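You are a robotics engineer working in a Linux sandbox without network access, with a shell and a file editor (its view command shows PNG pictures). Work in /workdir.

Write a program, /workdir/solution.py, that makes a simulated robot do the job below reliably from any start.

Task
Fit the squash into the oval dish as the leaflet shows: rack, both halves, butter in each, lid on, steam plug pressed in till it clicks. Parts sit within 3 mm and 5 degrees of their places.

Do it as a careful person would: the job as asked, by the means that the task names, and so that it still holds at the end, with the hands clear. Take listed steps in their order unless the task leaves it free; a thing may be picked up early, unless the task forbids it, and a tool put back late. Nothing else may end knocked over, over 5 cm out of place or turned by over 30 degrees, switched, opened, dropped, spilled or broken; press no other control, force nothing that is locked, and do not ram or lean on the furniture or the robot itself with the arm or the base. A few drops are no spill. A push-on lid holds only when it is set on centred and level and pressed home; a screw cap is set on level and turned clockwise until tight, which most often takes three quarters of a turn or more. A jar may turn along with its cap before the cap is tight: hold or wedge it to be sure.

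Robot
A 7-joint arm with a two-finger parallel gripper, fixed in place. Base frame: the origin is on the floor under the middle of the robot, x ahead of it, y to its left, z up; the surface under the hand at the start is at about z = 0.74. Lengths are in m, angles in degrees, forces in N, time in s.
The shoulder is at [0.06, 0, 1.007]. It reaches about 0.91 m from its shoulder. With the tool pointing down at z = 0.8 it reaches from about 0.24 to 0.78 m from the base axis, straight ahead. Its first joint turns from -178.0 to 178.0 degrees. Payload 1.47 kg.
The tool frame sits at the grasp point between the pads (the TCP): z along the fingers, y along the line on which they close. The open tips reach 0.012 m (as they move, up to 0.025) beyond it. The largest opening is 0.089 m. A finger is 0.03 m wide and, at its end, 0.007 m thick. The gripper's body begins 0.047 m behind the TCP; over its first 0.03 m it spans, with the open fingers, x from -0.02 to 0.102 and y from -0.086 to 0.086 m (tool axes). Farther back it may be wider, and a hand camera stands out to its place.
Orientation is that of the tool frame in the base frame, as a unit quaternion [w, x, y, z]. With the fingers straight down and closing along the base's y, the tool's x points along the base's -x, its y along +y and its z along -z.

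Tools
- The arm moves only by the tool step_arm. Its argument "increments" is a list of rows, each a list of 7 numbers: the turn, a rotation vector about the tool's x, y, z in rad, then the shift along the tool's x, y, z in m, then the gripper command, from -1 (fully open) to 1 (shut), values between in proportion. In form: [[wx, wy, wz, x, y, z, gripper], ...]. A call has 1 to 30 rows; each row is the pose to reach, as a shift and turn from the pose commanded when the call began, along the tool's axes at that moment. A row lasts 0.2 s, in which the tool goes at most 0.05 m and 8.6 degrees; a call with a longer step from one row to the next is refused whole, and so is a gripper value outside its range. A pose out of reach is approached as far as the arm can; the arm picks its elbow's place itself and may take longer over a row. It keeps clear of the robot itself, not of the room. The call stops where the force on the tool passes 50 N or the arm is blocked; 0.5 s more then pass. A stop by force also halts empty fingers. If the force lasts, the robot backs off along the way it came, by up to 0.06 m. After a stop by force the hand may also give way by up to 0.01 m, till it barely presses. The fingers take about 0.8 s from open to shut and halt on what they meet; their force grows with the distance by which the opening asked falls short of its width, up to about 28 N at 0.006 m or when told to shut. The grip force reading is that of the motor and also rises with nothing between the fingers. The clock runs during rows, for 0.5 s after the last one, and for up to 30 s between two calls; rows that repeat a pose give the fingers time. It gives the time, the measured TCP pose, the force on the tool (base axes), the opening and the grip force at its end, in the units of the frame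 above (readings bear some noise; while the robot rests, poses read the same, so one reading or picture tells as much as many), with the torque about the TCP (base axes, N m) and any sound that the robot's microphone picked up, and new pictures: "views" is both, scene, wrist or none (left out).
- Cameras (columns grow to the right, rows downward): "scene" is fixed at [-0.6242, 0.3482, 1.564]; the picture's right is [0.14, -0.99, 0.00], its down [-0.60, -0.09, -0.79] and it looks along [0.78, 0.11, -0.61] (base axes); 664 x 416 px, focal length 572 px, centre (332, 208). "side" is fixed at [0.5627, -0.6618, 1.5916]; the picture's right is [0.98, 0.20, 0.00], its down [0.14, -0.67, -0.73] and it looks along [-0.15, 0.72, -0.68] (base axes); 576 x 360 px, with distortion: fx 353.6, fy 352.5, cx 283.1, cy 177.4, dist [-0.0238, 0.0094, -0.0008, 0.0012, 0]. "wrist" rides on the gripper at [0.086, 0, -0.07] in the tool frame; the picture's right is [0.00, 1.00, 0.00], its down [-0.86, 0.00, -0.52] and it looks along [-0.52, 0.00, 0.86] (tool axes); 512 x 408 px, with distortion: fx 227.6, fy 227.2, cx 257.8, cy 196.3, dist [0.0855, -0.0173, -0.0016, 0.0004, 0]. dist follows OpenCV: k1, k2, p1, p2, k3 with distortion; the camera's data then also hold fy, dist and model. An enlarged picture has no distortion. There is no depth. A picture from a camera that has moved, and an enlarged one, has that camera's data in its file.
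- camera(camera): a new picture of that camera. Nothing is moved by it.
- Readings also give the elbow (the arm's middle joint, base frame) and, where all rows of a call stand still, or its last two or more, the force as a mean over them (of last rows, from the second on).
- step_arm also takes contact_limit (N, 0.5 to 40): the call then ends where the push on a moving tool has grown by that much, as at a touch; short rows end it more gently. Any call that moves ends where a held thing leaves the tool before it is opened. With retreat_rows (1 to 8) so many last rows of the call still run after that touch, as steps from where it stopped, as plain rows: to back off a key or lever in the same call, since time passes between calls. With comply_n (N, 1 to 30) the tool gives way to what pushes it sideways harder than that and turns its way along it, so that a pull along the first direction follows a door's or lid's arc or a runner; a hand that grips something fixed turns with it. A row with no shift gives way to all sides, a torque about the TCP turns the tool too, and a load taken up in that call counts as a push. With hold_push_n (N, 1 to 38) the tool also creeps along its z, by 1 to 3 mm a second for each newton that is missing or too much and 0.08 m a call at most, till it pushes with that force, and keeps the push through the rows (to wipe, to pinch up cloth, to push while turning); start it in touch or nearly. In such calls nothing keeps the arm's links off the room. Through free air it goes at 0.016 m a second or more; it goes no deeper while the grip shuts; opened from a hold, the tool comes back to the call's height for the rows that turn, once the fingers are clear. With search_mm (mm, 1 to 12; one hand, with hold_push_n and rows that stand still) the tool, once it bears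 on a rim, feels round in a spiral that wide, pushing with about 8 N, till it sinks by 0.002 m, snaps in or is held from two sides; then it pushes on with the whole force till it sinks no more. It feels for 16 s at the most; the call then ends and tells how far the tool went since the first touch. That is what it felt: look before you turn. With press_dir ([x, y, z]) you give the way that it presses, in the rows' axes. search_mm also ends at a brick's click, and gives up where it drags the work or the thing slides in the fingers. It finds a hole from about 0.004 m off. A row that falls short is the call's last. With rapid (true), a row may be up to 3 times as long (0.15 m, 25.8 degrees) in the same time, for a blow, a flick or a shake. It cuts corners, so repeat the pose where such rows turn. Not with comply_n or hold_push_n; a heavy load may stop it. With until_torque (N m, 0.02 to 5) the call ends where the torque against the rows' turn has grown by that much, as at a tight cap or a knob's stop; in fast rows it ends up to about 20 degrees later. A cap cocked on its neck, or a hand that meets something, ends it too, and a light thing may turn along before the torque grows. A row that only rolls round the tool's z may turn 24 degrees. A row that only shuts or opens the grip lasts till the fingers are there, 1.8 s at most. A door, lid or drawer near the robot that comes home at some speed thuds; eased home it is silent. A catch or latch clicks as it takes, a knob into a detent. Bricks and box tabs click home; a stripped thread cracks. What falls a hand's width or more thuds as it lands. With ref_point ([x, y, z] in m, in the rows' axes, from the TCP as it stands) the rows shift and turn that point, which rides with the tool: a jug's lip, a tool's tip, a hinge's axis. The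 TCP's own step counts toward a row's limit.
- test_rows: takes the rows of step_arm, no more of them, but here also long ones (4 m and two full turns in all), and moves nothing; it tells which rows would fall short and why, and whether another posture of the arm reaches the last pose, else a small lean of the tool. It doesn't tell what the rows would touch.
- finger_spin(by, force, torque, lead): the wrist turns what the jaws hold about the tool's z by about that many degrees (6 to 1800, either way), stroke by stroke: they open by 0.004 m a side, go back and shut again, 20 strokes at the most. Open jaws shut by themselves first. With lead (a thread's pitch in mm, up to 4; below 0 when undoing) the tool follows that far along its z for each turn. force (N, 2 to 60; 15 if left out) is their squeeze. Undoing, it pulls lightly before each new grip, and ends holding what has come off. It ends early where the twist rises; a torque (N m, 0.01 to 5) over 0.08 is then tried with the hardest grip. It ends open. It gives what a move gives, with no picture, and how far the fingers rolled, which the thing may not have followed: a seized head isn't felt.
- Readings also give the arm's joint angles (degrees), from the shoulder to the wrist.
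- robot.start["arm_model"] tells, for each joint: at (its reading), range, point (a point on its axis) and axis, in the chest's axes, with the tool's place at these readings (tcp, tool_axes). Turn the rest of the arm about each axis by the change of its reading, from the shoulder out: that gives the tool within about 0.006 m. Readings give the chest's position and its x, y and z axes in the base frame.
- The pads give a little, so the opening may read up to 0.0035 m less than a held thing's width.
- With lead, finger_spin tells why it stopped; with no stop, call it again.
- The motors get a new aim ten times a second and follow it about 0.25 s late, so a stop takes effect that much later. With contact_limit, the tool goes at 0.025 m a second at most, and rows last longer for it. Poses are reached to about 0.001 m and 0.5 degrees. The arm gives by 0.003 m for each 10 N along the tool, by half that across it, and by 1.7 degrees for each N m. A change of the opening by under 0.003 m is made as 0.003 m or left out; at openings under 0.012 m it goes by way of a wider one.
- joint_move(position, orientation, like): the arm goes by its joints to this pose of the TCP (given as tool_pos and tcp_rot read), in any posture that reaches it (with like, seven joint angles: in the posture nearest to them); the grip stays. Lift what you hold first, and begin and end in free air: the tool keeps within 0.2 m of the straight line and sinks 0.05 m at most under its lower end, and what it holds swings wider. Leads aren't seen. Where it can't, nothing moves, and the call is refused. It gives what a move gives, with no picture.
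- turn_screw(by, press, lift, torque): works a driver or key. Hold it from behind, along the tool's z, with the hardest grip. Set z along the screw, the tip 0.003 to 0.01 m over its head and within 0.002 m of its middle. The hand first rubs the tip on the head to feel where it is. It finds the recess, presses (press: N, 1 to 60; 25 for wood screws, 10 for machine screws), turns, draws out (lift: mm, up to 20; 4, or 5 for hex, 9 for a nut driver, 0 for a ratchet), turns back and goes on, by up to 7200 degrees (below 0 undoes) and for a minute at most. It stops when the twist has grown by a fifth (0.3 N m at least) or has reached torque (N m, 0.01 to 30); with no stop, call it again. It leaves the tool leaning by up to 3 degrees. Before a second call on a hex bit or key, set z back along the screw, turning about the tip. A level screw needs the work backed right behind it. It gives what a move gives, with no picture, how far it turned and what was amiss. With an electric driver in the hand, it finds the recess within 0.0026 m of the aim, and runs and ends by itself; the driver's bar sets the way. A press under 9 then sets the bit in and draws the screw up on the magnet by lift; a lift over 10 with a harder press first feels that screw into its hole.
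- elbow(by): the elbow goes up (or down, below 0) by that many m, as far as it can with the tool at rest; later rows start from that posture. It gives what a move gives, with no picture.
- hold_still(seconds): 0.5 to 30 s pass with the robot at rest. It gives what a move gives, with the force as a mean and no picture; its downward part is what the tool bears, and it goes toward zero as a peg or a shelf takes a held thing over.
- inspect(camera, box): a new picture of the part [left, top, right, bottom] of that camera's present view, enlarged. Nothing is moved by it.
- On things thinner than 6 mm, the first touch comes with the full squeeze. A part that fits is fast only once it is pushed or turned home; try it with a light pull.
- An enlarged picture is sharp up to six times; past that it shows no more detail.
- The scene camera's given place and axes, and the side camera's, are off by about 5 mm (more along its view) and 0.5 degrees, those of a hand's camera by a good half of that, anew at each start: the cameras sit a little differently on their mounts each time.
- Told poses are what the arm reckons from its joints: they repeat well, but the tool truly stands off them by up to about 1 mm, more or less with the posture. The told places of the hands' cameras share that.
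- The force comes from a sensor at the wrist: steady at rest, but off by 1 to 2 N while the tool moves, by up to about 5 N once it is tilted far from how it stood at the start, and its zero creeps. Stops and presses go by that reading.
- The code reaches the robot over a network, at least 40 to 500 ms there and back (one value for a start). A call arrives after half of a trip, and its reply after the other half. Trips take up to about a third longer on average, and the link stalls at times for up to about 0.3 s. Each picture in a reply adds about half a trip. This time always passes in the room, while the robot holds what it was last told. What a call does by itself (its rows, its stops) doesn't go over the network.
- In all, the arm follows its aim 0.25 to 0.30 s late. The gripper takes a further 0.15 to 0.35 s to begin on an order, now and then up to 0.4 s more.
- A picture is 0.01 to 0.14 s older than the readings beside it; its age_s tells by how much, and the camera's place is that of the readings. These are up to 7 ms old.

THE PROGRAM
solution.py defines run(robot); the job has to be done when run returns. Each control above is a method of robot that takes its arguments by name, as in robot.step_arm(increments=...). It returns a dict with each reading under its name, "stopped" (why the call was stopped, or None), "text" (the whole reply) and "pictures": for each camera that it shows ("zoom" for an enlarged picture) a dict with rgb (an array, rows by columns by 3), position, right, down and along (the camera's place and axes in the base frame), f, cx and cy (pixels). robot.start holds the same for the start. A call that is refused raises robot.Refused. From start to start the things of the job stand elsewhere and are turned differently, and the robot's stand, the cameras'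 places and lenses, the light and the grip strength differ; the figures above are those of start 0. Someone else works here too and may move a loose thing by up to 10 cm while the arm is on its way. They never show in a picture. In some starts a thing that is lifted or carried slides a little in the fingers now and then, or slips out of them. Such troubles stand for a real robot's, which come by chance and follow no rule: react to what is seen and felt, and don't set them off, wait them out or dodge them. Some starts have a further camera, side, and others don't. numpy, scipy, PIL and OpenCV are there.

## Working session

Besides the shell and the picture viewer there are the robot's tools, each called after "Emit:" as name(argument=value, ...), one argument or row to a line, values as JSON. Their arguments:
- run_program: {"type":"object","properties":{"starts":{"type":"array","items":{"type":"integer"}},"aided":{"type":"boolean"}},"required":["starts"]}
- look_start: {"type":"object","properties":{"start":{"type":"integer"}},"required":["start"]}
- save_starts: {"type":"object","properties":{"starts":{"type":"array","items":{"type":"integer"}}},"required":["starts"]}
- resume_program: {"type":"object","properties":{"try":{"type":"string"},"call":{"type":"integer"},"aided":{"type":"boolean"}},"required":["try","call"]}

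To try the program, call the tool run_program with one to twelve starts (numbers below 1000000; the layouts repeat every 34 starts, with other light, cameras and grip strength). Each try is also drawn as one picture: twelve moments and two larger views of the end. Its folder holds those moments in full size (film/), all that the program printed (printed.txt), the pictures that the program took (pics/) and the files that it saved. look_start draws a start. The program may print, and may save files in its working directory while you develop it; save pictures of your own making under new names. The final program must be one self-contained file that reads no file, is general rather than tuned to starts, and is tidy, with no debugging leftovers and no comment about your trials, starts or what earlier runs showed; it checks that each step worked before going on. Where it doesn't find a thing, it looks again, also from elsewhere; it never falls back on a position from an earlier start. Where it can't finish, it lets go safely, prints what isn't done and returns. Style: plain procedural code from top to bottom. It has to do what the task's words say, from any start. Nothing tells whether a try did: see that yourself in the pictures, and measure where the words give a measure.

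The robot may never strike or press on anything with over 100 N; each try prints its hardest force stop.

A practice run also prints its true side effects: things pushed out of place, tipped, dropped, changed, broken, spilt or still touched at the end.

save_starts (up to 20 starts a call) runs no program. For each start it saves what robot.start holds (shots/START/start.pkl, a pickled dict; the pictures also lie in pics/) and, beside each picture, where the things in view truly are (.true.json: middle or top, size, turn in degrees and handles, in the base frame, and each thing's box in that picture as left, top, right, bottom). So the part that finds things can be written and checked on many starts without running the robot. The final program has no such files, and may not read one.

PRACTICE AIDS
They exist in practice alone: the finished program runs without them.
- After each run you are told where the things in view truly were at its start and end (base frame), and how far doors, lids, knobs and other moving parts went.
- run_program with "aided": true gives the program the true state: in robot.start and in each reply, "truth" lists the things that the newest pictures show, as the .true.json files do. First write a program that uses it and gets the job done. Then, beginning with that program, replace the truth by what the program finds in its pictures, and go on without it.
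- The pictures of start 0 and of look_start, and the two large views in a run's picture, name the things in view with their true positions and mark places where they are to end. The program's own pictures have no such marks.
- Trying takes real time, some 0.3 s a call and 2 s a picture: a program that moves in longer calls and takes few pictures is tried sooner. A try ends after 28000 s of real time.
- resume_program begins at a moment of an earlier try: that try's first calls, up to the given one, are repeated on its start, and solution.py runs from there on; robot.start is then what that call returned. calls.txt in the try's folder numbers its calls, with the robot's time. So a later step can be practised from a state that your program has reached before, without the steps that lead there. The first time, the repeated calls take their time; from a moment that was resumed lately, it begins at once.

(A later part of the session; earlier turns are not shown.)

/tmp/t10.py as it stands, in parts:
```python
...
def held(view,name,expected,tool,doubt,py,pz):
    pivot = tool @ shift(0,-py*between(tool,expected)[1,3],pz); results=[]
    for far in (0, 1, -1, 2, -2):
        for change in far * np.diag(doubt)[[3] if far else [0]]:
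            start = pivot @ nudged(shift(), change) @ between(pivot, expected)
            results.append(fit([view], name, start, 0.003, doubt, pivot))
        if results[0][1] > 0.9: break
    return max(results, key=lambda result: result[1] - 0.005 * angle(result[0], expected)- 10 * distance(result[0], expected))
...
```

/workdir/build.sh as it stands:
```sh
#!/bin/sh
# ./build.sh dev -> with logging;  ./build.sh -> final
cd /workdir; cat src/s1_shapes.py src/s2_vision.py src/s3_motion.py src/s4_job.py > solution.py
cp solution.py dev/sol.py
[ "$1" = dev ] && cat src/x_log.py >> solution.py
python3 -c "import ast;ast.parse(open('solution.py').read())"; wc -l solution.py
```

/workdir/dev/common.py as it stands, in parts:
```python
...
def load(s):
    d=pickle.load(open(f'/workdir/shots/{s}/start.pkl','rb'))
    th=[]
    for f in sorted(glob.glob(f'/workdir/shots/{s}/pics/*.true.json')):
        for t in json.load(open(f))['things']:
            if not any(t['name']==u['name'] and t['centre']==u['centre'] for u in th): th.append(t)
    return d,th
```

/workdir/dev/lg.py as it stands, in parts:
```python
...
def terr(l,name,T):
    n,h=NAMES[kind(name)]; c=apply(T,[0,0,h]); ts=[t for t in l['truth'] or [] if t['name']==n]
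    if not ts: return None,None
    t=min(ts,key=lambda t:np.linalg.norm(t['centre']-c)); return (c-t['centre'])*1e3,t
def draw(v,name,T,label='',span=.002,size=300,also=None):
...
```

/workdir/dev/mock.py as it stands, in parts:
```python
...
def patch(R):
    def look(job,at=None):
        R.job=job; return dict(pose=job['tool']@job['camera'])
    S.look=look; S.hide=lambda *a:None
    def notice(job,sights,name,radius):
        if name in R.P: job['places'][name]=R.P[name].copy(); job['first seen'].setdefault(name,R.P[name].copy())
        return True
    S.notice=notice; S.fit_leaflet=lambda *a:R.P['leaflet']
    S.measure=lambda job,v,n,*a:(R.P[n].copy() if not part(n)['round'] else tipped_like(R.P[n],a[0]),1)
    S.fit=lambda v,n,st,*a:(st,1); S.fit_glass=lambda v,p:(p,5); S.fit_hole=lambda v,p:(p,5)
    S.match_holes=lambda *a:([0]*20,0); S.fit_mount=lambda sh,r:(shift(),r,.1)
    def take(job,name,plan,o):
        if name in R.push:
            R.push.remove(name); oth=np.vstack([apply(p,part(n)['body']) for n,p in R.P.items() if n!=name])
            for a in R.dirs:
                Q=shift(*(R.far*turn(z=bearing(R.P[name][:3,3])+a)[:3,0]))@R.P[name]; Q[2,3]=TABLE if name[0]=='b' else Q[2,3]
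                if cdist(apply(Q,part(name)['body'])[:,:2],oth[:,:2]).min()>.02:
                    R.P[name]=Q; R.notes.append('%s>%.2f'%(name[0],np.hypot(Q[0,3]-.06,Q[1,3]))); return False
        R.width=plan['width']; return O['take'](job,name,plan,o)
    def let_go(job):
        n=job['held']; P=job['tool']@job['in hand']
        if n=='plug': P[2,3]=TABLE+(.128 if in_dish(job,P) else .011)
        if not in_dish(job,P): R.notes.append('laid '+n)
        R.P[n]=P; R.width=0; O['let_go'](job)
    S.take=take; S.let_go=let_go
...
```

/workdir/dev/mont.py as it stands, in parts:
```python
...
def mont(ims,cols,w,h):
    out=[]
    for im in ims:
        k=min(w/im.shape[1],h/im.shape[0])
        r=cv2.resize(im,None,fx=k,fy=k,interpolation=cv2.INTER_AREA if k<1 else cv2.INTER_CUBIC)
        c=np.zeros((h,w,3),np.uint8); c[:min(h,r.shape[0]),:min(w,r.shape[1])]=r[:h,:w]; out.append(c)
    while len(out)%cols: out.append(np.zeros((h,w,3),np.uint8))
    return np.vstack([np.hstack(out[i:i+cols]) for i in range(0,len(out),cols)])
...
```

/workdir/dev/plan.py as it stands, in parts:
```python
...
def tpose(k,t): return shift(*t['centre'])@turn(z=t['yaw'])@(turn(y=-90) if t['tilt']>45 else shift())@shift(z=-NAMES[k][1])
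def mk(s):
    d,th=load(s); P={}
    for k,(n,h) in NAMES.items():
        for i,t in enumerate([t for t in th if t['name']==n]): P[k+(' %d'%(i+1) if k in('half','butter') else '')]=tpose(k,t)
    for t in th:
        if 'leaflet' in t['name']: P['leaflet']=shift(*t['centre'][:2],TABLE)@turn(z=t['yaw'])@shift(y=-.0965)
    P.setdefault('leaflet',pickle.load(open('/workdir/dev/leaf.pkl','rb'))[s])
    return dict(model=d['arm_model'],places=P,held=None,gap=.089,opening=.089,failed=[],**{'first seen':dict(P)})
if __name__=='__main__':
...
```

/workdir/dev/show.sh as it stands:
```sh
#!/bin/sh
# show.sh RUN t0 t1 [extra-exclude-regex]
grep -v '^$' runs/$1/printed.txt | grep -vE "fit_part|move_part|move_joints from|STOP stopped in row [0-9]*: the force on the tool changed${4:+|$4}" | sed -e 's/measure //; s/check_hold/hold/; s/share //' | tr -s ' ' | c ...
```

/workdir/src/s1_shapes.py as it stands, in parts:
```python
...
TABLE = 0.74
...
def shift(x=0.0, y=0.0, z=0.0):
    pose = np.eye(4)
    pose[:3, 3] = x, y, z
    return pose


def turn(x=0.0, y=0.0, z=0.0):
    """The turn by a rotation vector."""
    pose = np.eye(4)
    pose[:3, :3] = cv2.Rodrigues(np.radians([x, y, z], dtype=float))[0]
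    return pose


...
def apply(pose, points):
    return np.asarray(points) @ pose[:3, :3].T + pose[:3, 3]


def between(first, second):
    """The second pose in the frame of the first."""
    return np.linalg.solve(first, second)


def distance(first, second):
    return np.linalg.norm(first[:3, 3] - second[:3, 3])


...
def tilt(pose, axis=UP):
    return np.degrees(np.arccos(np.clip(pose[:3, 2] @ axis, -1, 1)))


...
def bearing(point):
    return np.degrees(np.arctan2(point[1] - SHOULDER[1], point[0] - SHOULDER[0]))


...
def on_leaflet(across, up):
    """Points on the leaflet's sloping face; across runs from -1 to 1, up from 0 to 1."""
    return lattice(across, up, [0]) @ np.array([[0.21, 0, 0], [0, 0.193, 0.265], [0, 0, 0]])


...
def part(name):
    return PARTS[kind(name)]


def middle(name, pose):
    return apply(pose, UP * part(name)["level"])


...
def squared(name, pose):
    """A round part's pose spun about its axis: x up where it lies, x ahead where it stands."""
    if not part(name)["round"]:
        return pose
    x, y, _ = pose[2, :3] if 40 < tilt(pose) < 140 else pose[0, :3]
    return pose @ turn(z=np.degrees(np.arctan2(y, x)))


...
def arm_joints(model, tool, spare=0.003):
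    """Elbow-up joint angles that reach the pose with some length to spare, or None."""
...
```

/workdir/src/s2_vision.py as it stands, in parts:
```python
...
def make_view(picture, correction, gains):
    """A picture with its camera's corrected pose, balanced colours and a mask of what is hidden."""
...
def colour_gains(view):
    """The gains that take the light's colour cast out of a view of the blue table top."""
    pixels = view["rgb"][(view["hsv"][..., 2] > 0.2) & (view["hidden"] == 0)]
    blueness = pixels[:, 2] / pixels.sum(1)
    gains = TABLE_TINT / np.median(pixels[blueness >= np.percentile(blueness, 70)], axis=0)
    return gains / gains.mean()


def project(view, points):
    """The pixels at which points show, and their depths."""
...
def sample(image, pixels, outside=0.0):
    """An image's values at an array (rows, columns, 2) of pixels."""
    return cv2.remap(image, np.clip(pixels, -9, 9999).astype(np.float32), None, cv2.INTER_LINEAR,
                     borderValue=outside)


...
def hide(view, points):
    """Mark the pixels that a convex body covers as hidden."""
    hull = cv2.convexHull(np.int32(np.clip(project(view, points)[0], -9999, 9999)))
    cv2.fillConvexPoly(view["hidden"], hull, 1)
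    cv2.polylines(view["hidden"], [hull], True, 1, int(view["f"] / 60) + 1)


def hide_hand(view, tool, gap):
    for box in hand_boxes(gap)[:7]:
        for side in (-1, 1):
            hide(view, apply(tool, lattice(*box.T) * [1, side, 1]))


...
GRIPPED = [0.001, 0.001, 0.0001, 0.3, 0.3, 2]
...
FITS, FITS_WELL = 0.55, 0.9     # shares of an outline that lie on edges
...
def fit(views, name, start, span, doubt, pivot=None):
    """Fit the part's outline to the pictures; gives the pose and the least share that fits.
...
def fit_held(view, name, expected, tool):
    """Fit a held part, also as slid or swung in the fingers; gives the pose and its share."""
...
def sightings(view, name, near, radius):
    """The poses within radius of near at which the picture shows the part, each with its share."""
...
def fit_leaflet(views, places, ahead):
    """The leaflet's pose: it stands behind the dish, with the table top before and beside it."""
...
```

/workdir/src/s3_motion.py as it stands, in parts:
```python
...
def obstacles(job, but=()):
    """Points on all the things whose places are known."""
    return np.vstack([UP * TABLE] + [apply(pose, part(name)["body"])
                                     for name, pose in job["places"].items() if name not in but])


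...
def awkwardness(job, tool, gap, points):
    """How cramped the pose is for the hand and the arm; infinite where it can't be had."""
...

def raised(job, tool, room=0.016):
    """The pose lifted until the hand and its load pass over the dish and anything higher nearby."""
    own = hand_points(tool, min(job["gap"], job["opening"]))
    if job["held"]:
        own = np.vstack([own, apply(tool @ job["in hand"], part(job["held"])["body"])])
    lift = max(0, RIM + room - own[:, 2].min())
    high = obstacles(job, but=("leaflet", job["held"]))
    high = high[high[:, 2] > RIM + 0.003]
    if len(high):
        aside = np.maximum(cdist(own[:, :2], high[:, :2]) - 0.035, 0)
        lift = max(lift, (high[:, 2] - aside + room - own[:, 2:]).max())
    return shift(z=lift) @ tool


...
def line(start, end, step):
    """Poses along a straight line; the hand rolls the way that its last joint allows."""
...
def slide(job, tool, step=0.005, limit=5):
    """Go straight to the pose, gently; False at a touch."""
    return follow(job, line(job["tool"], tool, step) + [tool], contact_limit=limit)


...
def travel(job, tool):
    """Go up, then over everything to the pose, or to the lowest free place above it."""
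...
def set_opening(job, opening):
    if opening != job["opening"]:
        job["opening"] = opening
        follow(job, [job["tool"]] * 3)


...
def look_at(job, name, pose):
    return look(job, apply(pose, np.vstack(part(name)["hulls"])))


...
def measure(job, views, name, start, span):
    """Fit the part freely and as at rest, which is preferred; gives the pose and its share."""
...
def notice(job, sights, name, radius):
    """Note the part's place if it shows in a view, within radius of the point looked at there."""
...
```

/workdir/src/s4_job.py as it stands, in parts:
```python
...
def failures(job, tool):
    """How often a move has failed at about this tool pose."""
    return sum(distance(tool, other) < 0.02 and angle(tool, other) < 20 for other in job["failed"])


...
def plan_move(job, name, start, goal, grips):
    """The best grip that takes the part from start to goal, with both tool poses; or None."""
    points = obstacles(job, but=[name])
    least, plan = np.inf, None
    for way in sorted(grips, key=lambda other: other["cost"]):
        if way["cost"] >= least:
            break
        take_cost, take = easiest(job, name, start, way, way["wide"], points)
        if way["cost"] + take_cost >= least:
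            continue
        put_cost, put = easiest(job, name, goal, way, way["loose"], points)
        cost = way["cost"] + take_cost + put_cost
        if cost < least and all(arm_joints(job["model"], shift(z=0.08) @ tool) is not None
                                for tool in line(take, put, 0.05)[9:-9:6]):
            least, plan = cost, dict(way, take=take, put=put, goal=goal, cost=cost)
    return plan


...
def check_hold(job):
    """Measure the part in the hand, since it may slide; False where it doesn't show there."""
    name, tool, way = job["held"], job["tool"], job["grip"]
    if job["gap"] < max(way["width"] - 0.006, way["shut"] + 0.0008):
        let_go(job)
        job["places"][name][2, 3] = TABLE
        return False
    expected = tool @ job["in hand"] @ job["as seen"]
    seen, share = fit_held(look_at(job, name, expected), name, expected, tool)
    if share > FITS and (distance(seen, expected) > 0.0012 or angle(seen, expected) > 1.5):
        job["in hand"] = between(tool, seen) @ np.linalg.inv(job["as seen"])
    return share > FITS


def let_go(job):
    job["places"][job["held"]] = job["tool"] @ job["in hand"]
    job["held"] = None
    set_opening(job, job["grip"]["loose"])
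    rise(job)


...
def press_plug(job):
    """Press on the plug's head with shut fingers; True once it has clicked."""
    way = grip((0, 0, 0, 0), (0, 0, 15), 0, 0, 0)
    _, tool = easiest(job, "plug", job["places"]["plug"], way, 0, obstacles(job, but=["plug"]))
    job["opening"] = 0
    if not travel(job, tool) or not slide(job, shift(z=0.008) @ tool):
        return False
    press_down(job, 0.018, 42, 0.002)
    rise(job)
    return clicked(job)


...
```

View /tmp/m1.png

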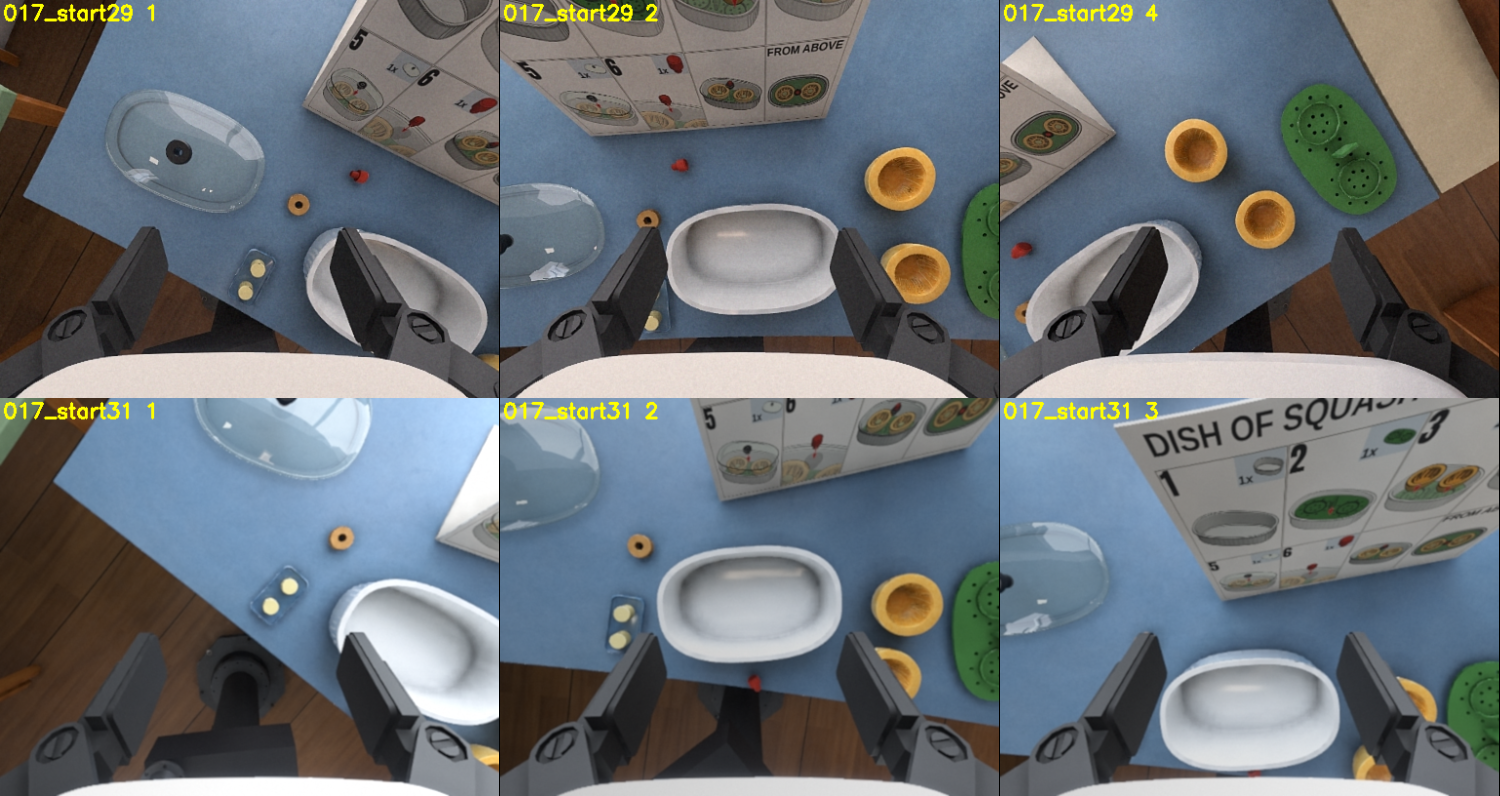

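```bash
cd /workdir; export OMP_NUM_THREADS=1; cat > /tmp/a.py <<'EOF'
import sys; sys.path.insert(0,'/workdir')
from dev.lg import *
K=pickle.load(open('dev/first4.pkl','rb'))
def VV(l,g):
    v=make_view(dict(l['pic'],rgb=cv2.imdecode(l['pic']['rgb'],1)),l['corr'],g); hide_hand(v,l['T'],l['gap']); return v
ims=[]
for r in ('017_start29','017_start24','015_start12','017_start32','016_start19'):
    ls=K[r]; g=colour_gains(VV(ls[1],np.ones(3)))
    for i,l in enumerate(ls):
        v=VV(l,g); P=v['pose']; d=P[:3,:3]@np.array([0,-np.sin(.11),np.cos(.11)]); pt=P[:3,3]+d*(TABLE-P[2,3])/d[2]
        for t in l['truth']:
            if t['name']=='herb butter round' and i<2:
                px=project(v,np.array(t['centre'])+[0,0,.009])[0]; print(r,i+1,'hsv',sample(v['hsv'],px[None,None])[0,0]*[1,100,100])
        for p,s in sightings(v,'butter 1',pt,.33):
            e,_=terr(l,'butter',p)
            if e is None or np.linalg.norm(e)>40 or r=='017_start29':
                ims.append(draw(v,'butter',p,'%s %d %.2f t%.0f'%(r[-2:],i+1,s,tilt(p)),size=200))
cv2.imwrite('/tmp/m1.png',mont(ims,7,200,200))
EOF
python3 /tmp/a.py
```

```text
017_start29 1 hsv [47.5 31.1 72.6]
017_start29 1 hsv [48.2 32.8 73.5]
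017_start29 2 hsv [48.1 29.4 72.2]
017_start29 2 hsv [237.6   2.5  16.3]
017_start24 1 hsv [51.5 28.7 98.8]
017_start24 1 hsv [52.2 29.1 98.4]
017_start24 2 hsv [59.3 25.2 98.5]
017_start24 2 hsv [225.    4.6  22.7]
015_start12 1 hsv [52.1 27.1 84.9]
015_start12 1 hsv [52.2 28.  83.8]
015_start12 2 hsv [264.    3.5  17.1]
015_start12 2 hsv [211.5  15.5  37.7]
017_start32 1 hsv [60.  22.7 88.8]
017_start32 1 hsv [60.  20.8 90.4]
017_start32 2 hsv [ 60.   21.3 100. ]
017_start32 2 hsv [ 60.   21.6 100. ]
016_start19 1 hsv [60.  18.8 99.9]
016_start19 1 hsv [ 60.  18. 100.]
016_start19 2 hsv [217.3  16.3  44.4]
016_start19 2 hsv [60.  19.2 99.9]
```

View /tmp/m1.png

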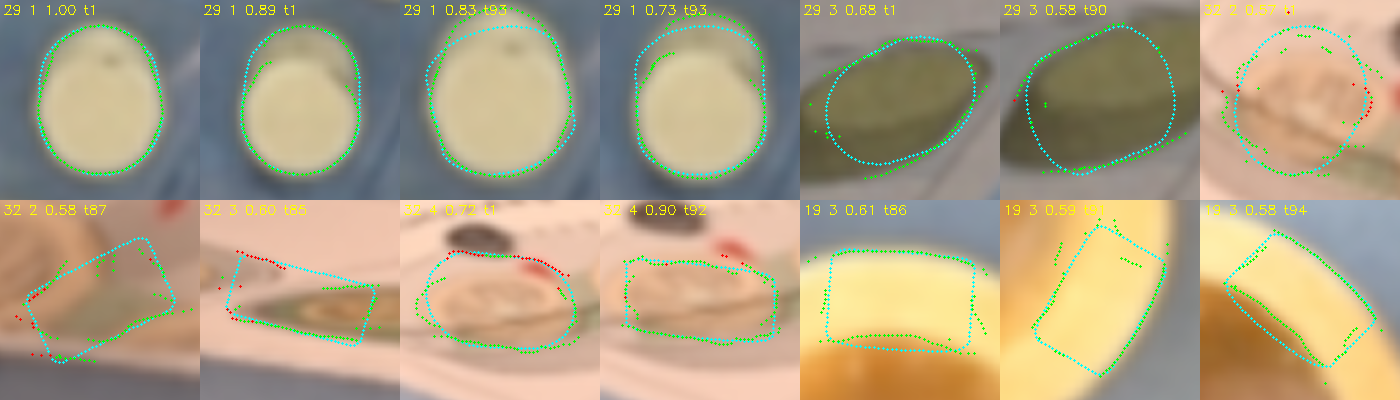

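```bash
cd /workdir; export OMP_NUM_THREADS=1; cat > /tmp/a.py <<'EOF'
import sys; sys.path.insert(0,'/workdir')
from dev.lg import *
K=pickle.load(open('dev/first4.pkl','rb'))
def VV(l,g):
    v=make_view(dict(l['pic'],rgb=cv2.imdecode(l['pic']['rgb'],1)),l['corr'],g); hide_hand(v,l['T'],l['gap']); return v
ims=[]
ls=K['017_start29']; g=colour_gains(VV(ls[1],np.ones(3))); sights=[]
for l in ls:
    v=VV(l,g); P=v['pose']; d=P[:3,:3]@np.array([0,-np.sin(.11),np.cos(.11)]); sights.append((v,P[:3,3]+d*(TABLE-P[2,3])/d[2]))
job={'places':{},'first seen':{},'handled':set(),'ahead':bearing(sights[1][1])}
for n in ["dish", "rack", "half 1", "half 2"]: notice(job,sights,n,.33)
L=fit_leaflet([v for v,_ in sights],job['places'],job['ahead']); print(apply(L,[0,.0965,0])*1e3)
for i,(v,pt) in enumerate(sights):
    hide(v, apply(L, on_leaflet([-1, 1], [0.04, 1])))
    im=np.uint8(255*v['rgb'][...,::-1]*(1-.5*v['hidden'][...,None])).copy()
    for p,s in sightings(v,'butter 1',pt,.33):
        print(i+1,p[:3,3]*1e3,'%.2f %.2f'%(s,distance(v['pose'],p))); cv2.circle(im,tuple(np.int32(project(v,p[:3,3])[0]).tolist()),12,(0,0,255),1)
    ims.append(im)
cv2.imwrite('/tmp/m1.png',mont(ims,4,400,320))
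EOF
python3 /tmp/a.py
```

```text
[541.  574.1 740. ]
1 [170.1 369.9 738.6] 1.00 0.46
1 [136.1 333.3 738.2] 0.89 0.48
1 [169.4 374.1 740.2] 0.83 0.46
1 [136.8 339.1 743.4] 0.73 0.48
3 [814.4 425.5 742.4] 0.96 0.47
```

View /tmp/m1.png

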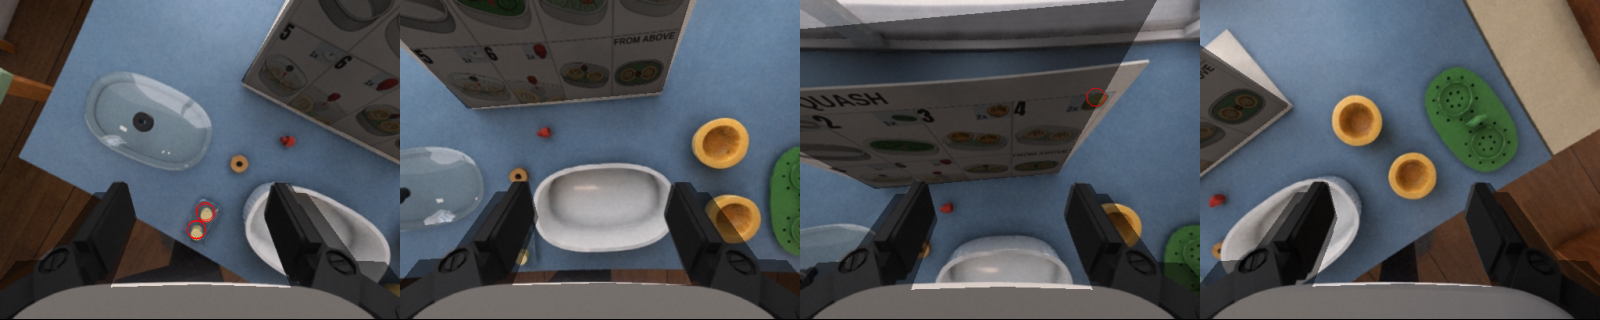

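```bash
cd /workdir; export OMP_NUM_THREADS=1; cat > /tmp/a.py <<'EOF'
import sys; sys.path.insert(0,'/workdir')
from dev.lg import *
K=pickle.load(open('dev/first4.pkl','rb'))
def VV(l,g):
    v=make_view(dict(l['pic'],rgb=cv2.imdecode(l['pic']['rgb'],1)),l['corr'],g); return v
for r,px,side in (('017_start29',(447,78),1),('017_start31',((1115-1000)*1.024,(425-398)*1.024),-1),('017_start32',((656-420)*512/420,(419-334)*512/420),-1)):
    ls=K[r]; v=VV(ls[2],np.ones(3)); t=[t for l in ls for t in l['truth'] if 'leaflet' in t['name']][0]
    L=shift(*t['centre'][:2],TABLE)@turn(z=t['yaw'])@shift(y=-.0965)
    f=lambda q:project(v,apply(L,[side*.21,*q]))[0]-px
    print(r,t['size'],least_squares(f,[.15,.26]).x*1e3)
ims=[]
for s in (0,1,3,5,8,13):
    d,th=load(s); t=[t for t in th if 'leaflet' in t['name']]
    if not t or 'side' not in d['pictures']: continue
    t=t[0]; L=shift(*t['centre'][:2],TABLE)@turn(z=t['yaw'])@shift(y=-.0965); v=make_view(d['pictures']['side'],np.eye(4),np.ones(3))
    im=cv2.resize(np.uint8(255*v['rgb'][...,::-1]),None,fx=2,fy=2); p=np.int32(2*project(v,apply(L,on_leaflet([-1,1],[0,1])))[0])[[0,1,3,2]]
    cv2.polylines(im,[p],True,(0,0,255),1); a=np.maximum(p.min(0)-50,0); b=p.max(0)+50; ims.append(im[a[1]:b[1],a[0]:b[0]])
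cv2.imwrite('/tmp/m1.png',mont(ims[:4],4,350,320))
EOF
python3 /tmp/a.py
```

```text
017_start29 [0.42, 0.193, 0.265] [154.  260.3]
017_start31 [0.42, 0.193, 0.265] [148.  267.9]
017_start32 [0.42, 0.193, 0.265] [151.4 259.3]
```

View /tmp/m1.png

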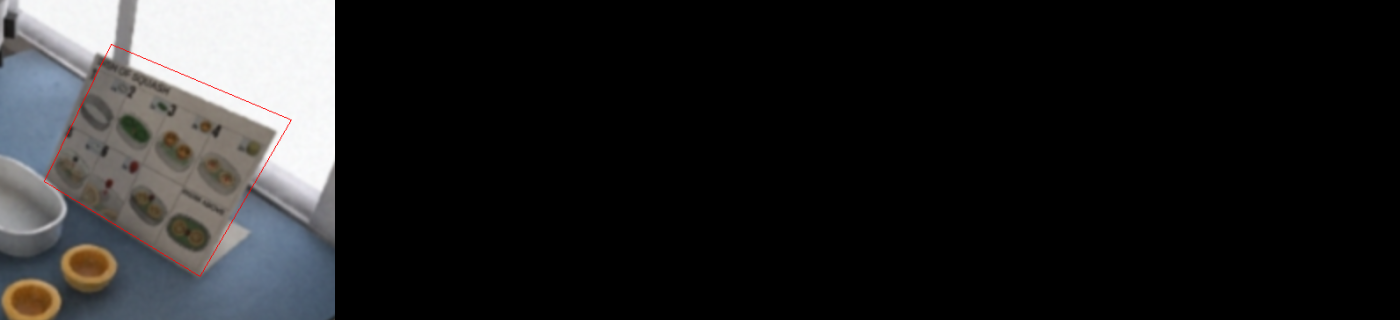

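```bash
cd /workdir; export OMP_NUM_THREADS=1; python3 - <<'EOF'
import sys; sys.path.insert(0,'/workdir')
from dev.ed import *
rep("[0, 0.193, 0.265]","[0, 0.152, 0.263]")
EOF
W=150 sh dev/show.sh 017_start30 55 125 'locate|notice' | head -30; python3 - <<'EOF'
import sys; sys.path.insert(0,'/workdir')
from dev.lg import *
ims=[]
for i in (17,19,28):
    l=E('017_start30',i); v=V('017_start30',i); t=[t for t in l['truth'] if t['name']=='steaming rack']
    if t: ims.append(draw(v,'rack',tpose('rack',t[0]),'%d tilt %s'%(i,t[0]['tilt']),size=450))
cv2.imwrite('/tmp/m1.png',mont(ims,3,450,450))
EOF
```

```text
 60.1 in_place rack False off [ 316.7 -318.6 -5.8]
 60.1 plan_move rack take [806.6 28.9 793.5] lean 30 roll 121 put [495.8 347.1 799.3] lean 30 roll 9 w 8
 71.5 take rack pics [12, 13] 0.98 [809.3 24.8 770.1] tilt 0.0 ERR [ 0.3 -0.2 0.1] ttilt 0 dyaw -0.5
 74.3 take rack pics [12, 14] 0.93 [809.3 24.7 770.1] tilt 0.0 ERR [ 0.3 -0.3 0.1] ttilt 0 dyaw -0.4
 74.3 fit take rack pics [14] 0.88 [809.5 24.5 770.1] tilt 0.1 ERR [ 0.5 -0.5 0.1] ttilt 0 dyaw -0.4
 76.8 fit take rack pics [15] 0.91 [809.3 24.5 770.1] tilt 0.1 ERR [ 0.3 -0.5 0.1] ttilt 0 dyaw -0.3
 76.8 fit_held 0.92 moved 0.3 mm 0.1 deg
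 76.8 take rack True gap 0.0081 grip 27.8 call 39 [13.7, 61.3, -9.0, 58.6, -25.7, 50.7, -98.9]
 79.7 fit_held 0.87 moved 0.4 mm 0.3 deg
 79.7 hold True pic 16 gap 0.0081 [809.2 24.7 860.2] tilt 0.2 ERR [ 0.2 -0.3 0.2] ttilt 0 dyaw -0.3 inhand [23.1 0.2 48.7]
 85.6 fit_held 0.96 moved 0.5 mm 0.4 deg
 85.6 hold True pic 17 gap 0.0081 [491.5 344. 860.9] tilt 0.3 ERR [ 0.5 -0. -0.1] ttilt 0 dyaw -0.4 inhand [23.1 0.2 48.7]
 90.5 fit_held 0.42 moved 0.4 mm 1.0 deg
 90.5 hold False pic 19 gap 0.0081 [492.8 343.3 788. ] tilt 0.2 ERR [-0.2 0.3 0. ] ttilt 0 dyaw -0.4 inhand [23.1 0.2 48.7]
 90.5 set_down False off [ 0.3 -0.1 12.1] F [-0.3 -0.9 0.2] [45.0, 55.1, -8.7, 59.5, 2.2, 95.7, -9.9]
 106.9 put_back -> None
```

View /tmp/m1.png

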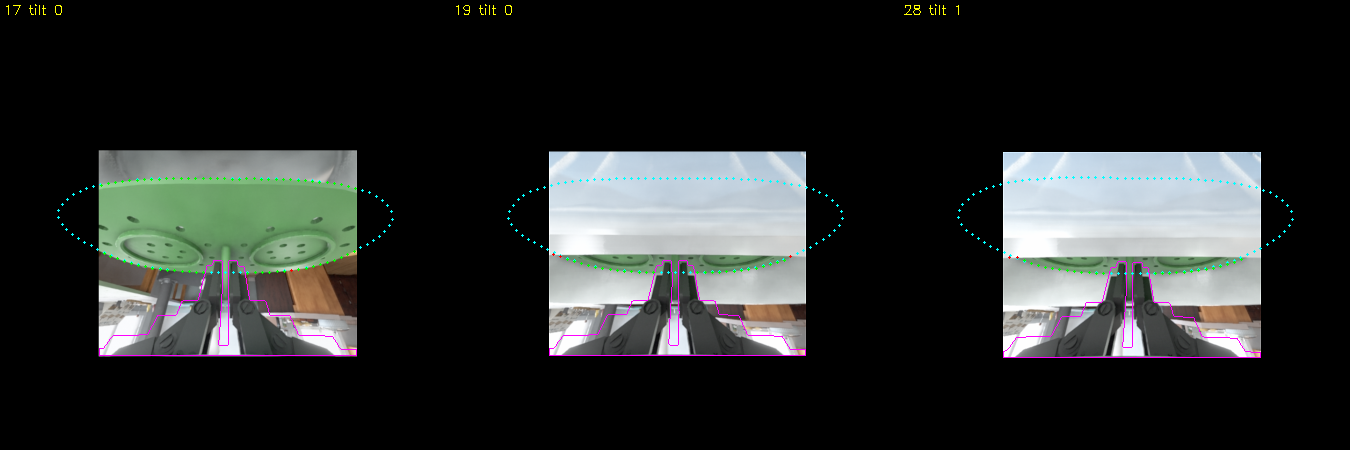

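```bash
cd /workdir; export OMP_NUM_THREADS=1; cat > /tmp/e.py <<'EOF'
import sys; sys.path.insert(0,'/workdir')
from dev.ed import *
rep('''def raised(job, tool''','''def out_of_sight(job, tool, point):
    """Whether the dish's wall comes between the hand camera and the point."""
    sight = np.linspace((tool @ job["camera"])[:3, 3], point, 25)
    return cdist(sight, apply(job["places"]["dish"], part("dish")["body"])).min() < 0.015


def raised(job, tool''')
fn('easiest','''
def easiest(job, name, pose, way, gap, blind_cost):
    """The least awkward tool pose that holds the part in this way and can lift it, and its cost."""
    points = obstacles(job, but=[name])
    holding = {**job, "held": name, "in hand": np.linalg.inv(way["tool"]), "gap": way["width"]}
    options = []
    for spin in range(0, 360, 15 if part(name)["round"] else 180):
        tool = squared(name, pose) @ turn(z=spin) @ way["tool"]
        cost = awkwardness(job, tool, gap, points) + 1.5 * failures(job, tool)
        if cost < np.inf and out_of_sight(job, tool, middle(name, pose)):
            cost += blind_cost
        options.append((tool, cost))
    for tool, cost in sorted(options, key=lambda option: option[1]):
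        if cost < np.inf and arm_joints(job["model"], raised(holding, tool)) is not None:
            return tool, cost
    return None, np.inf
''')
rep('''    points = obstacles(job, but=[name])
    least, plan''','''    least, plan''')
rep('''take_cost, take = easiest(job, name, start, way, way["wide"], points)''','''pick, pick_cost = easiest(job, name, start, way, way["wide"], np.inf)''')
rep('''way["cost"] + take_cost >= least''','''way["cost"] + pick_cost >= least''')
rep('''put_cost, put = easiest(job, name, goal, way, way["loose"], points)
        cost = way["cost"] + take_cost + put_cost''','''put, put_cost = easiest(job, name, goal, way, way["loose"], 2)
        cost = way["cost"] + pick_cost + put_cost''')
rep('line(take, put, 0.05)','line(pick, put, 0.05)')
rep('dict(way, take=take,','dict(way, take=pick,')
rep('''    _, tool = easiest(job, "plug", job["places"]["plug"], way, 0, obstacles(job, but=["plug"]))
    job["opening"] = 0
    if not travel(job, tool) or''','''    tool, _ = easiest(job, "plug", job["places"]["plug"], way, 0, 0)
    job["opening"] = 0
    if tool is None or not travel(job, tool) or''')
rep('''    expected = tool @ job["in hand"] @ job["as seen"]
''','''    expected = tool @ job["in hand"] @ job["as seen"]
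    if out_of_sight(job, tool, middle(name, expected)):
        return True
''')
EOF
python3 /tmp/e.py; ./build.sh dev; sed -i 's/    S.look=look; S.hide=lambda \*a:None/    S.look=look; S.hide=lambda *a:None; S.colour_gains=lambda v:np.ones(3); S.goal_as_seen=lambda j,g:g/' dev/mock.py; sed -i "s/return dict(model=d\['arm_model'\],/return dict(camera=shift(.086,0,-.07),model=d['arm_model'],/" dev/plan.py; cat dev/mock.sh; time sh dev/mock.sh | cut -c1-150
```

```text
1483 solution.py
export OMP_NUM_THREADS=1; cd /workdir
(python3 -m dev.mock 0 17 $1 > /tmp/a.txt 2>&1 & python3 -m dev.mock 17 34 $1 > /tmp/b.txt 2>&1; wait); cat /tmp/a.txt /tmp/b.txt | tr -s ' ' | cut -c1-260
0 Done t329 jm4 [ 83 68 129 10 115 59 20] room 41 (None, 0) arm 189 
1 Done t321 jm6 [ 98 49 139 20 128 78 35] room 68 (None, 6) arm 179 
2 Done t319 jm5 [ 90 57 116 19 133 73 31] room 47 (None, 2) arm 185 
3 Done t325 jm4 [ 73 56 128 19 128 93 50] room 38 ('rack', 0) arm 199 
4 Done t321 jm5 [ 49 67 93 12 116 63 21] room 103 ('rack', 0) arm 233 jm from -73 plug
5 Done t373 jm7 [ 98 44 117 35 131 80 31] room 72 ('rack', 0) arm 218 laid plug
6 Done t374 jm3 [ 68 56 107 14 117 64 30] room 64 ('lid', 5) arm 178 laid plug
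7 Done t356 jm4 [ 79 54 134 21 132 91 49] room 24 (None, 6) arm 162 laid plug
8 Done t380 jm7 [ 65 62 101 26 106 77 29] room 89 ('half 2', 2) arm 258 jm from 72 None laid plug
9 Done t323 jm3 [ 87 49 135 10 102 78 42] room 66 ('rack', 0) arm 222 
10 Done t375 jm5 [ 88 62 136 19 123 76 34] room 55 (None, 2) arm 191 laid plug
11 Done t336 jm6 [ 95 41 108 21 116 77 39] room 47 (None, 6) arm 160 
12 Done t362 jm4 [ 92 54 132 15 138 84 27] room 24 (None, 6) arm 140 laid plug
13 Not done: plug, click (plug could not be brought to its place). t257 jm3 [ 99 57 136 32 143 88 35] room 81 ('half 2', 2) arm 212 
14 Done t370 jm6 [ 59 45 22 20 100 43 42] room 76 ('rack', 0) arm 197 jm from 88 None jm from 153 None laid plug
15 Done t324 jm5 [106 57 127 16 126 75 40] room 62 (None, 6) arm 174 
16 Done t362 jm6 [108 59 122 14 129 82 44] room 294 ('lid', 5) arm 434 laid plug
17 Done t366 jm4 [ 88 52 127 21 122 82 39] room 63 ('lid', 5) arm 248 laid plug
18 Done t365 jm8 [ 97 53 123 25 16 83 26] room 57 ('rack', 0) arm 214 laid plug
19 Done t322 jm5 [ 94 60 138 21 128 65 34] room 45 (None, 6) arm 168 
20 Done t323 jm5 [ 88 61 130 13 104 79 23] room 62 ('rack', 0) arm 220 
21 Done t320 jm5 [ 90 62 140 19 125 68 28] room 22 (None, 6) arm 153 
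22 Done t372 jm6 [ 88 48 124 27 138 73 36] room 55 (None, 6) arm 188 laid plug
23 Done t367 jm4 [ 76 57 131 10 138 74 35] room 275 ('lid', 5) arm 392 laid plug
24 Done t364 jm5 [ 90 70 134 9 127 79 25] room 39 ('lid', 5) arm 221 laid plug
25 Done t330 jm5 [ 83 53 130 13 138 84 25] room 47 ('half 2', 2) arm 180 
26 Done t384 jm8 [ 60 60 129 22 114 82 41] room 16 (None, 6) arm 132 laid plug
27 Done t370 jm6 [ 71 49 122 19 19 79 28] room 50 ('half 2', 2) arm 226 laid plug
28 Done t369 jm5 [106 43 117 36 129 77 43] room 48 ('rack', 0) arm 186 laid plug
29 Done t322 jm6 [ 78 72 113 11 132 76 22] room 23 (None, 6) arm 138 
30 Done t371 jm4 [100 47 139 35 123 72 43] room 30 (None, 6) arm 148 laid plug
31 Done t365 jm5 [ 72 44 110 20 104 79 44] room 30 ('lid', 5) arm 210 laid plug
32 Done t367 jm4 [101 63 134 16 126 75 33] room 65 ('plug', 6) arm 182 laid plug
33 Done t374 jm5 [ 85 61 134 21 129 74 32] room 83 (None, 6) arm 204 laid plug
real	2m59.970s
user	5m51.100s
sys	0m2.317s
```

```bash
cd /workdir; export OMP_NUM_THREADS=1; cat > /tmp/e.py <<'EOF'
import sys; sys.path.insert(0,'/workdir')
from dev.ed import *
rep('def easiest(job, name, pose, way, gap, blind_cost):','def easiest(job, name, pose, way, gap):')
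rep('            cost += blind_cost\n','            cost += 3\n')
rep('way["wide"], np.inf)','way["wide"])')
rep('way["loose"], 2)','way["loose"])')
rep('way, 0, 0)','way, 0)')
fn('take','''
def close_on(job, name, plan):
    """Shut the fingers on the part; where they don't halt at its width, open them again."""
    set_opening(job, plan["shut"])
    if abs(job["gap"] - plan["width"]) > 0.004:
        set_opening(job, plan["wide"])
        return False
    job["handled"].add(name)
    job.update({"held": name, "grip": plan, "as seen": shift(),
                "in hand": between(job["tool"], job["places"][name])})
    return True


def take(job, name, plan, overview):
    """Grip the part, checking on the way down that it is still there; True once it is held.

    The overview tells best where the part was, the close views how the grip has moved it.
    A part behind the dish's wall is taken by the overview and by touch alone.
    """
    pose, tool = job["places"][name], plan["take"]
    job["opening"] = plan["wide"]
    if not travel(job, tool):
        return False
    if out_of_sight(job, tool, middle(name, pose)):
        return slide(job, tool, limit=4) and close_on(job, name, plan)
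    for height in (0.035, 0):
        slide(job, shift(z=height) @ tool, limit=4)
        arrived = distance(shift(z=height) @ tool, job["tool"]) < 0.003
        view = look_at(job, name, pose)
        seen, share = measure(job, [overview, view], name, pose, 0.003)
        if not arrived or share < FITS or distance(seen, pose) > 0.012:
            return False
        pose, tool = seen, seen @ between(pose, tool)
    before = fit([view], name, pose, 0.002, GRIPPED)[0]
    bias = (middle(name, before) - middle(name, job["places"][name]))[:2]
    if name == "plug" or np.linalg.norm(bias) > 0.003:
        bias *= 0
    tool[2, 3] = max(tool[2, 3], job["tool"][2, 3])
    centred = distance(tool, job["tool"]) < 0.0012 or slide(job, tool, 0.002, 4)
    if not centred or not close_on(job, name, plan):
        return False
    view = look_at(job, name, pose)
    seen, share = fit([view], name, pose, 0.002, GRIPPED)
    if share < FITS:
        let_go(job)
        return False
    pose = job["places"][name] = shift(*-bias) @ seen
    job["in hand"] = between(job["tool"], pose)
    job["as seen"] = between(pose, fit_held(view, name, seen, job["tool"])[0])
    return True
''')
EOF
python3 /tmp/e.py; ./build.sh dev; for k in 13 18 27 30; do python3 -m dev.mock $k $((k+1)); done;  W=150 sh dev/show.sh 017_start31 380 700 'fit_held|plan_move|take plug|take lid' | head -60
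```

```text
1497 solution.py
13 Not done: plug, click (plug could not be brought to its place). t257 jm3 [ 99  57 136  32 143  88  35] room 81 ('half 2', 2) arm 212 
18 Done t358 jm5 [ 97  53 139  25 114  93  47] room 57 ('rack', 0) arm 214 laid plug
27 Done t361 jm3 [ 97  58 126  19 119  65  28] room 50 ('half 2', 2) arm 226 laid plug
30 Done t371 jm4 [100  47 139  35 123  72  43] room 30 (None, 6) arm 148 laid plug
 380.2 set_down True off [-0.2 0.1 -0.2] F [-0.1 0. 0.1] [33.7, 23.7, 13.6, 113.3, -8.0, 44.3, -8.3]
 388.2 locate dish pics [84] 1.00 [372.9 416.5 777. ] tilt 0.0 ERR [ 0.9 0.5 -0. ] ttilt 0 dyaw -0.1
 390.4 locate butter 2 pics [85] 1.00 [425.1 382.5 787. ] tilt 0.0 ERR [1.1 0.5 0. ] ttilt 0
 390.4 in_place butter 2 True off [0.3 0.1 0. ]
 393.1 locate half 1 pics [86] 1.00 [322.2 450.3 783. ] tilt 0.0 ERR [1.2 1.3 0. ] ttilt 0
 393.1 in_place half 1 True off [ 1.2 -0.1 0.1]
 395.8 locate half 2 pics [87] 0.97 [424.4 382.2 783. ] tilt 0.0 ERR [1.4 1.2 0. ] ttilt 0
 395.8 in_place half 2 True off [-0.4 -0.4 0. ]
 398.5 locate butter 1 pics [88] 1.00 [321.5 450.6 787. ] tilt 0.0 ERR [0.5 1.6 0. ] ttilt 0
 398.5 in_place butter 1 True off [-0.1 0.3 0. ]
 401.2 locate butter 2 pics [89] 1.00 [424.8 382.6 787. ] tilt 0.0 ERR [0.8 0.6 0. ] ttilt 0
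 401.2 in_place butter 2 True off [0.2 0.2 0. ]
 407.9 locate lid pics [90] 0.85 [185.9 824.7 770.3] tilt 0.0 ERR [-0.1 1.7 0.3] ttilt 0 dyaw 3.5
 407.9 locate lid pics [90] 0.86 [185.9 824.7 770.3] tilt 0.0 ERR [-0.1 1.7 0.3] ttilt 0 dyaw 25.0
 407.9 locate lid pics [90] 0.86 [185.9 824.7 770.3] tilt 0.0 ERR [-0.1 1.7 0.3] ttilt 0 dyaw 3.5
 407.9 locate lid pics [90] 0.12 [173.3 822.4 770.3] tilt 0.0 ERR [-12.7 -0.6 0.3] ttilt 0 dyaw 3.5
 407.9 locate lid pics [90] 0.15 [178. 814.9 770.3] tilt 0.0 ERR [-8. -8.1 0.3] ttilt 0 dyaw 3.5
 407.9 locate lid pics [90] 0.85 [185.9 824.7 770.3] tilt 0.0 ERR [-0.1 1.7 0.3] ttilt 0 dyaw 3.5
 407.9 fit_glass contrast 8.3 [185.9 824.7 770.3] tilt 0.0 ERR [-0.1 1.7 0.3] ttilt 0 dyaw 0.5
 407.9 in_place lid False off [-187. 408.2 -67. ]
 426.9 hold True pic 95 gap 0.0397 [186.2 824.5 859.2] tilt 0.1 ERR [ 0.2 0.5 -0.8] ttilt 0 dyaw 0.7 inhand [-36.5 0.1 55.5]
 438.1 hold True pic 96 gap 0.04 [372.9 415.9 853.2] tilt 1.4 ERR [0.9 1.9 0.2] ttilt 0 dyaw 0.8 inhand [-39.9 0.2 60.6]
 440.9 hold True pic 98 gap 0.04 [373. 417.5 848.8] tilt 0.4 ERR [-0. 2.5 -0.2] ttilt 1 dyaw 0.8 inhand [-39.9 0.2 60.6]
 445.5 set_down True off [0.7 0.1 0.2] F [ 0.2 -0.2 -2.9] [43.9, 7.6, -0.7, 131.0, 65.9, 37.3, -111.7]
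 455.2 locate lid pics [99] 0.99 [374.8 415.7 837.3] tilt 0.0 ERR [0.8 0.7 0.3] ttilt 0 dyaw 0.9
 457.7 locate butter 1 pics [100] 1.00 [321.5 450.5 787. ] tilt 0.0 ERR [0.5 1.5 0. ] ttilt 0
 460.4 locate butter 2 pics [101] 0.87 [425.1 382.7 787. ] tilt 0.0 ERR [ 1.1 0.7 -0. ] ttilt 0
 460.4 locate butter 2 pics [101] 0.98 [425.1 382.7 787. ] tilt 0.0 ERR [ 1.1 0.7 -0. ] ttilt 0
 460.4 locate butter 2 pics [101] 0.43 [424.8 386.1 792. ] tilt 90.0 ERR [0.8 4.1 5. ] ttilt 0
 460.4 locate butter 2 pics [101] 1.00 [425.1 382.7 787. ] tilt 0.0 ERR [ 1.1 0.7 -0. ] ttilt 0
 460.4 locate butter 2 pics [101] 1.00 [425.3 383.1 787. ] tilt 0.0 ERR [ 1.3 1.1 -0. ] ttilt 0
 460.4 locate butter 2 pics [101] 0.99 [425.1 383.2 787. ] tilt 0.0 ERR [ 1.1 1.2 -0. ] ttilt 0
 460.4 locate butter 2 pics [101] 0.82 [425.1 382.7 787. ] tilt 0.0 ERR [ 1.1 0.7 -0. ] ttilt 0
 460.4 locate butter 2 pics [101] 1.00 [425.1 382.7 787. ] tilt 0.0 ERR [ 1.1 0.7 -0. ] ttilt 0
 460.4 locate butter 2 pics [101] 0.82 [425.1 382.7 787. ] tilt 0.0 ERR [ 1.1 0.7 -0. ] ttilt 0
 463.1 locate lid pics [102] 0.98 [374.6 415.9 837.3] tilt 0.0 ERR [0.6 0.9 0.3] ttilt 0 dyaw 0.9
 463.1 in_place lid True off [ 1.5 -0.6 0. ]
 466.3 locate plug pics [103] 1.00 [283.1 281.2 751. ] tilt 90.0 ERR [ 1.1 1.2 -0. ] ttilt 90
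 466.3 in_place plug False off [ -91.7 -136.2 -117. ]
 483.9 hold True pic 107 gap 0.0216 [282.9 281.8 841.3] tilt 90.1 ERR [-0.1 1.8 0.3] ttilt 90 inhand [-7. -0.5 19.1]
 490.2 hold True pic 108 gap 0.0216 [686.8 105.9 839. ] tilt 90.0 ERR [ 1.8 0.9 -0. ] ttilt 91 inhand [-7.2 -0.2 20.6]
 495.0 hold True pic 109 gap 0.0216 [687.1 104.5 761.8] tilt 90.4 ERR [ 2.1 0.5 -1.2] ttilt 90 inhand [-7.2 -0.2 20.6]
 500.7 set_down True off [-0.3 0.6 -1. ] F [0.3 0.1 0.5] [17.4, 42.9, -9.5, 90.8, 9.9, 41.1, -5.5]
 513.4 locate lid pics [110] 0.97 [374.7 415.8 837.3] tilt 0.0 ERR [0.7 0.8 0.3] ttilt 0 dyaw 0.9
 515.8 locate butter 1 pics [111] 1.00 [321.3 450.7 787. ] tilt 0.0 ERR [ 0.3 1.7 -0. ] ttilt 0
 518.5 locate butter 2 pics [112] 0.99 [425.1 382.8 787. ] tilt 0.0 ERR [ 1.1 0.8 -0. ] ttilt 0
 524.4 locate plug pics [113] 1.00 [687.3 104.9 751. ] tilt 90.0 ERR [1.3 0.9 0. ] ttilt 90
 524.4 in_place plug False off [ 311.1 -311.2 -117. ]
 539.9 hold True pic 117 gap 0.0219 [687.7 104.9 840.3] tilt 90.4 ERR [1.7 0.9 0.3] ttilt 91 inhand [-10.2 0.1 20.1]
 547.4 hold True pic 118 gap 0.0216 [374. 417.4 895.4] tilt 0.8 ERR [1. 0.4 0.4] ttilt 0 inhand [-11.3 0.4 18.9]
 547.4 fit_hole contrast 2.3 moved [ 0.4 -1.2 0. ] [375.1 414.6 837.3] tilt 0.0 ERR [ 1.1 -0.4 0.3] ttilt 0 dyaw 0.9
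 550.0 hold True pic 120 gap 0.0216 [375.6 414.2 887.8] tilt 0.6 ERR [0.6 0.2 0.8] ttilt 1 inhand [-11.1 -0.8 19.4]
 557.1 press_down True depth 3.7 F [-0.8 1.5 -0.3]
 557.1 set_down True off [0. 0.1 0.9] F [-0.8 1.5 -0.3] [96.5, 54.4, -24.3, 81.7, -46.0, 99.9, 133.0]
 571.9 locate lid pics [121] 0.96 [375. 415.4 837.3] tilt 0.0 ERR [1. 1.4 0.3] ttilt 0 dyaw 0.9
 577.2 locate butter 1 pics [122] 1.00 [321.5 450.8 787. ] tilt 0.0 ERR [0.5 1.8 0. ] ttilt 0
 579.9 locate butter 2 pics [123] 1.00 [425. 382.7 787. ] tilt 0.0 ERR [ 1. 0.7 -0. ] ttilt 0
 582.3 locate plug pics [124] 1.00 [374.9 415.2 869.5] tilt 0.0 ERR [ 0.9 1.2 -1.5] ttilt 0
 582.3 in_place plug True off [-0.2 -0.2 0. ]
 601.2 call 333 STOP heard snap F [0.6, -0.3, 19.2] [0.3751, 0.4149, 0.9085]
```

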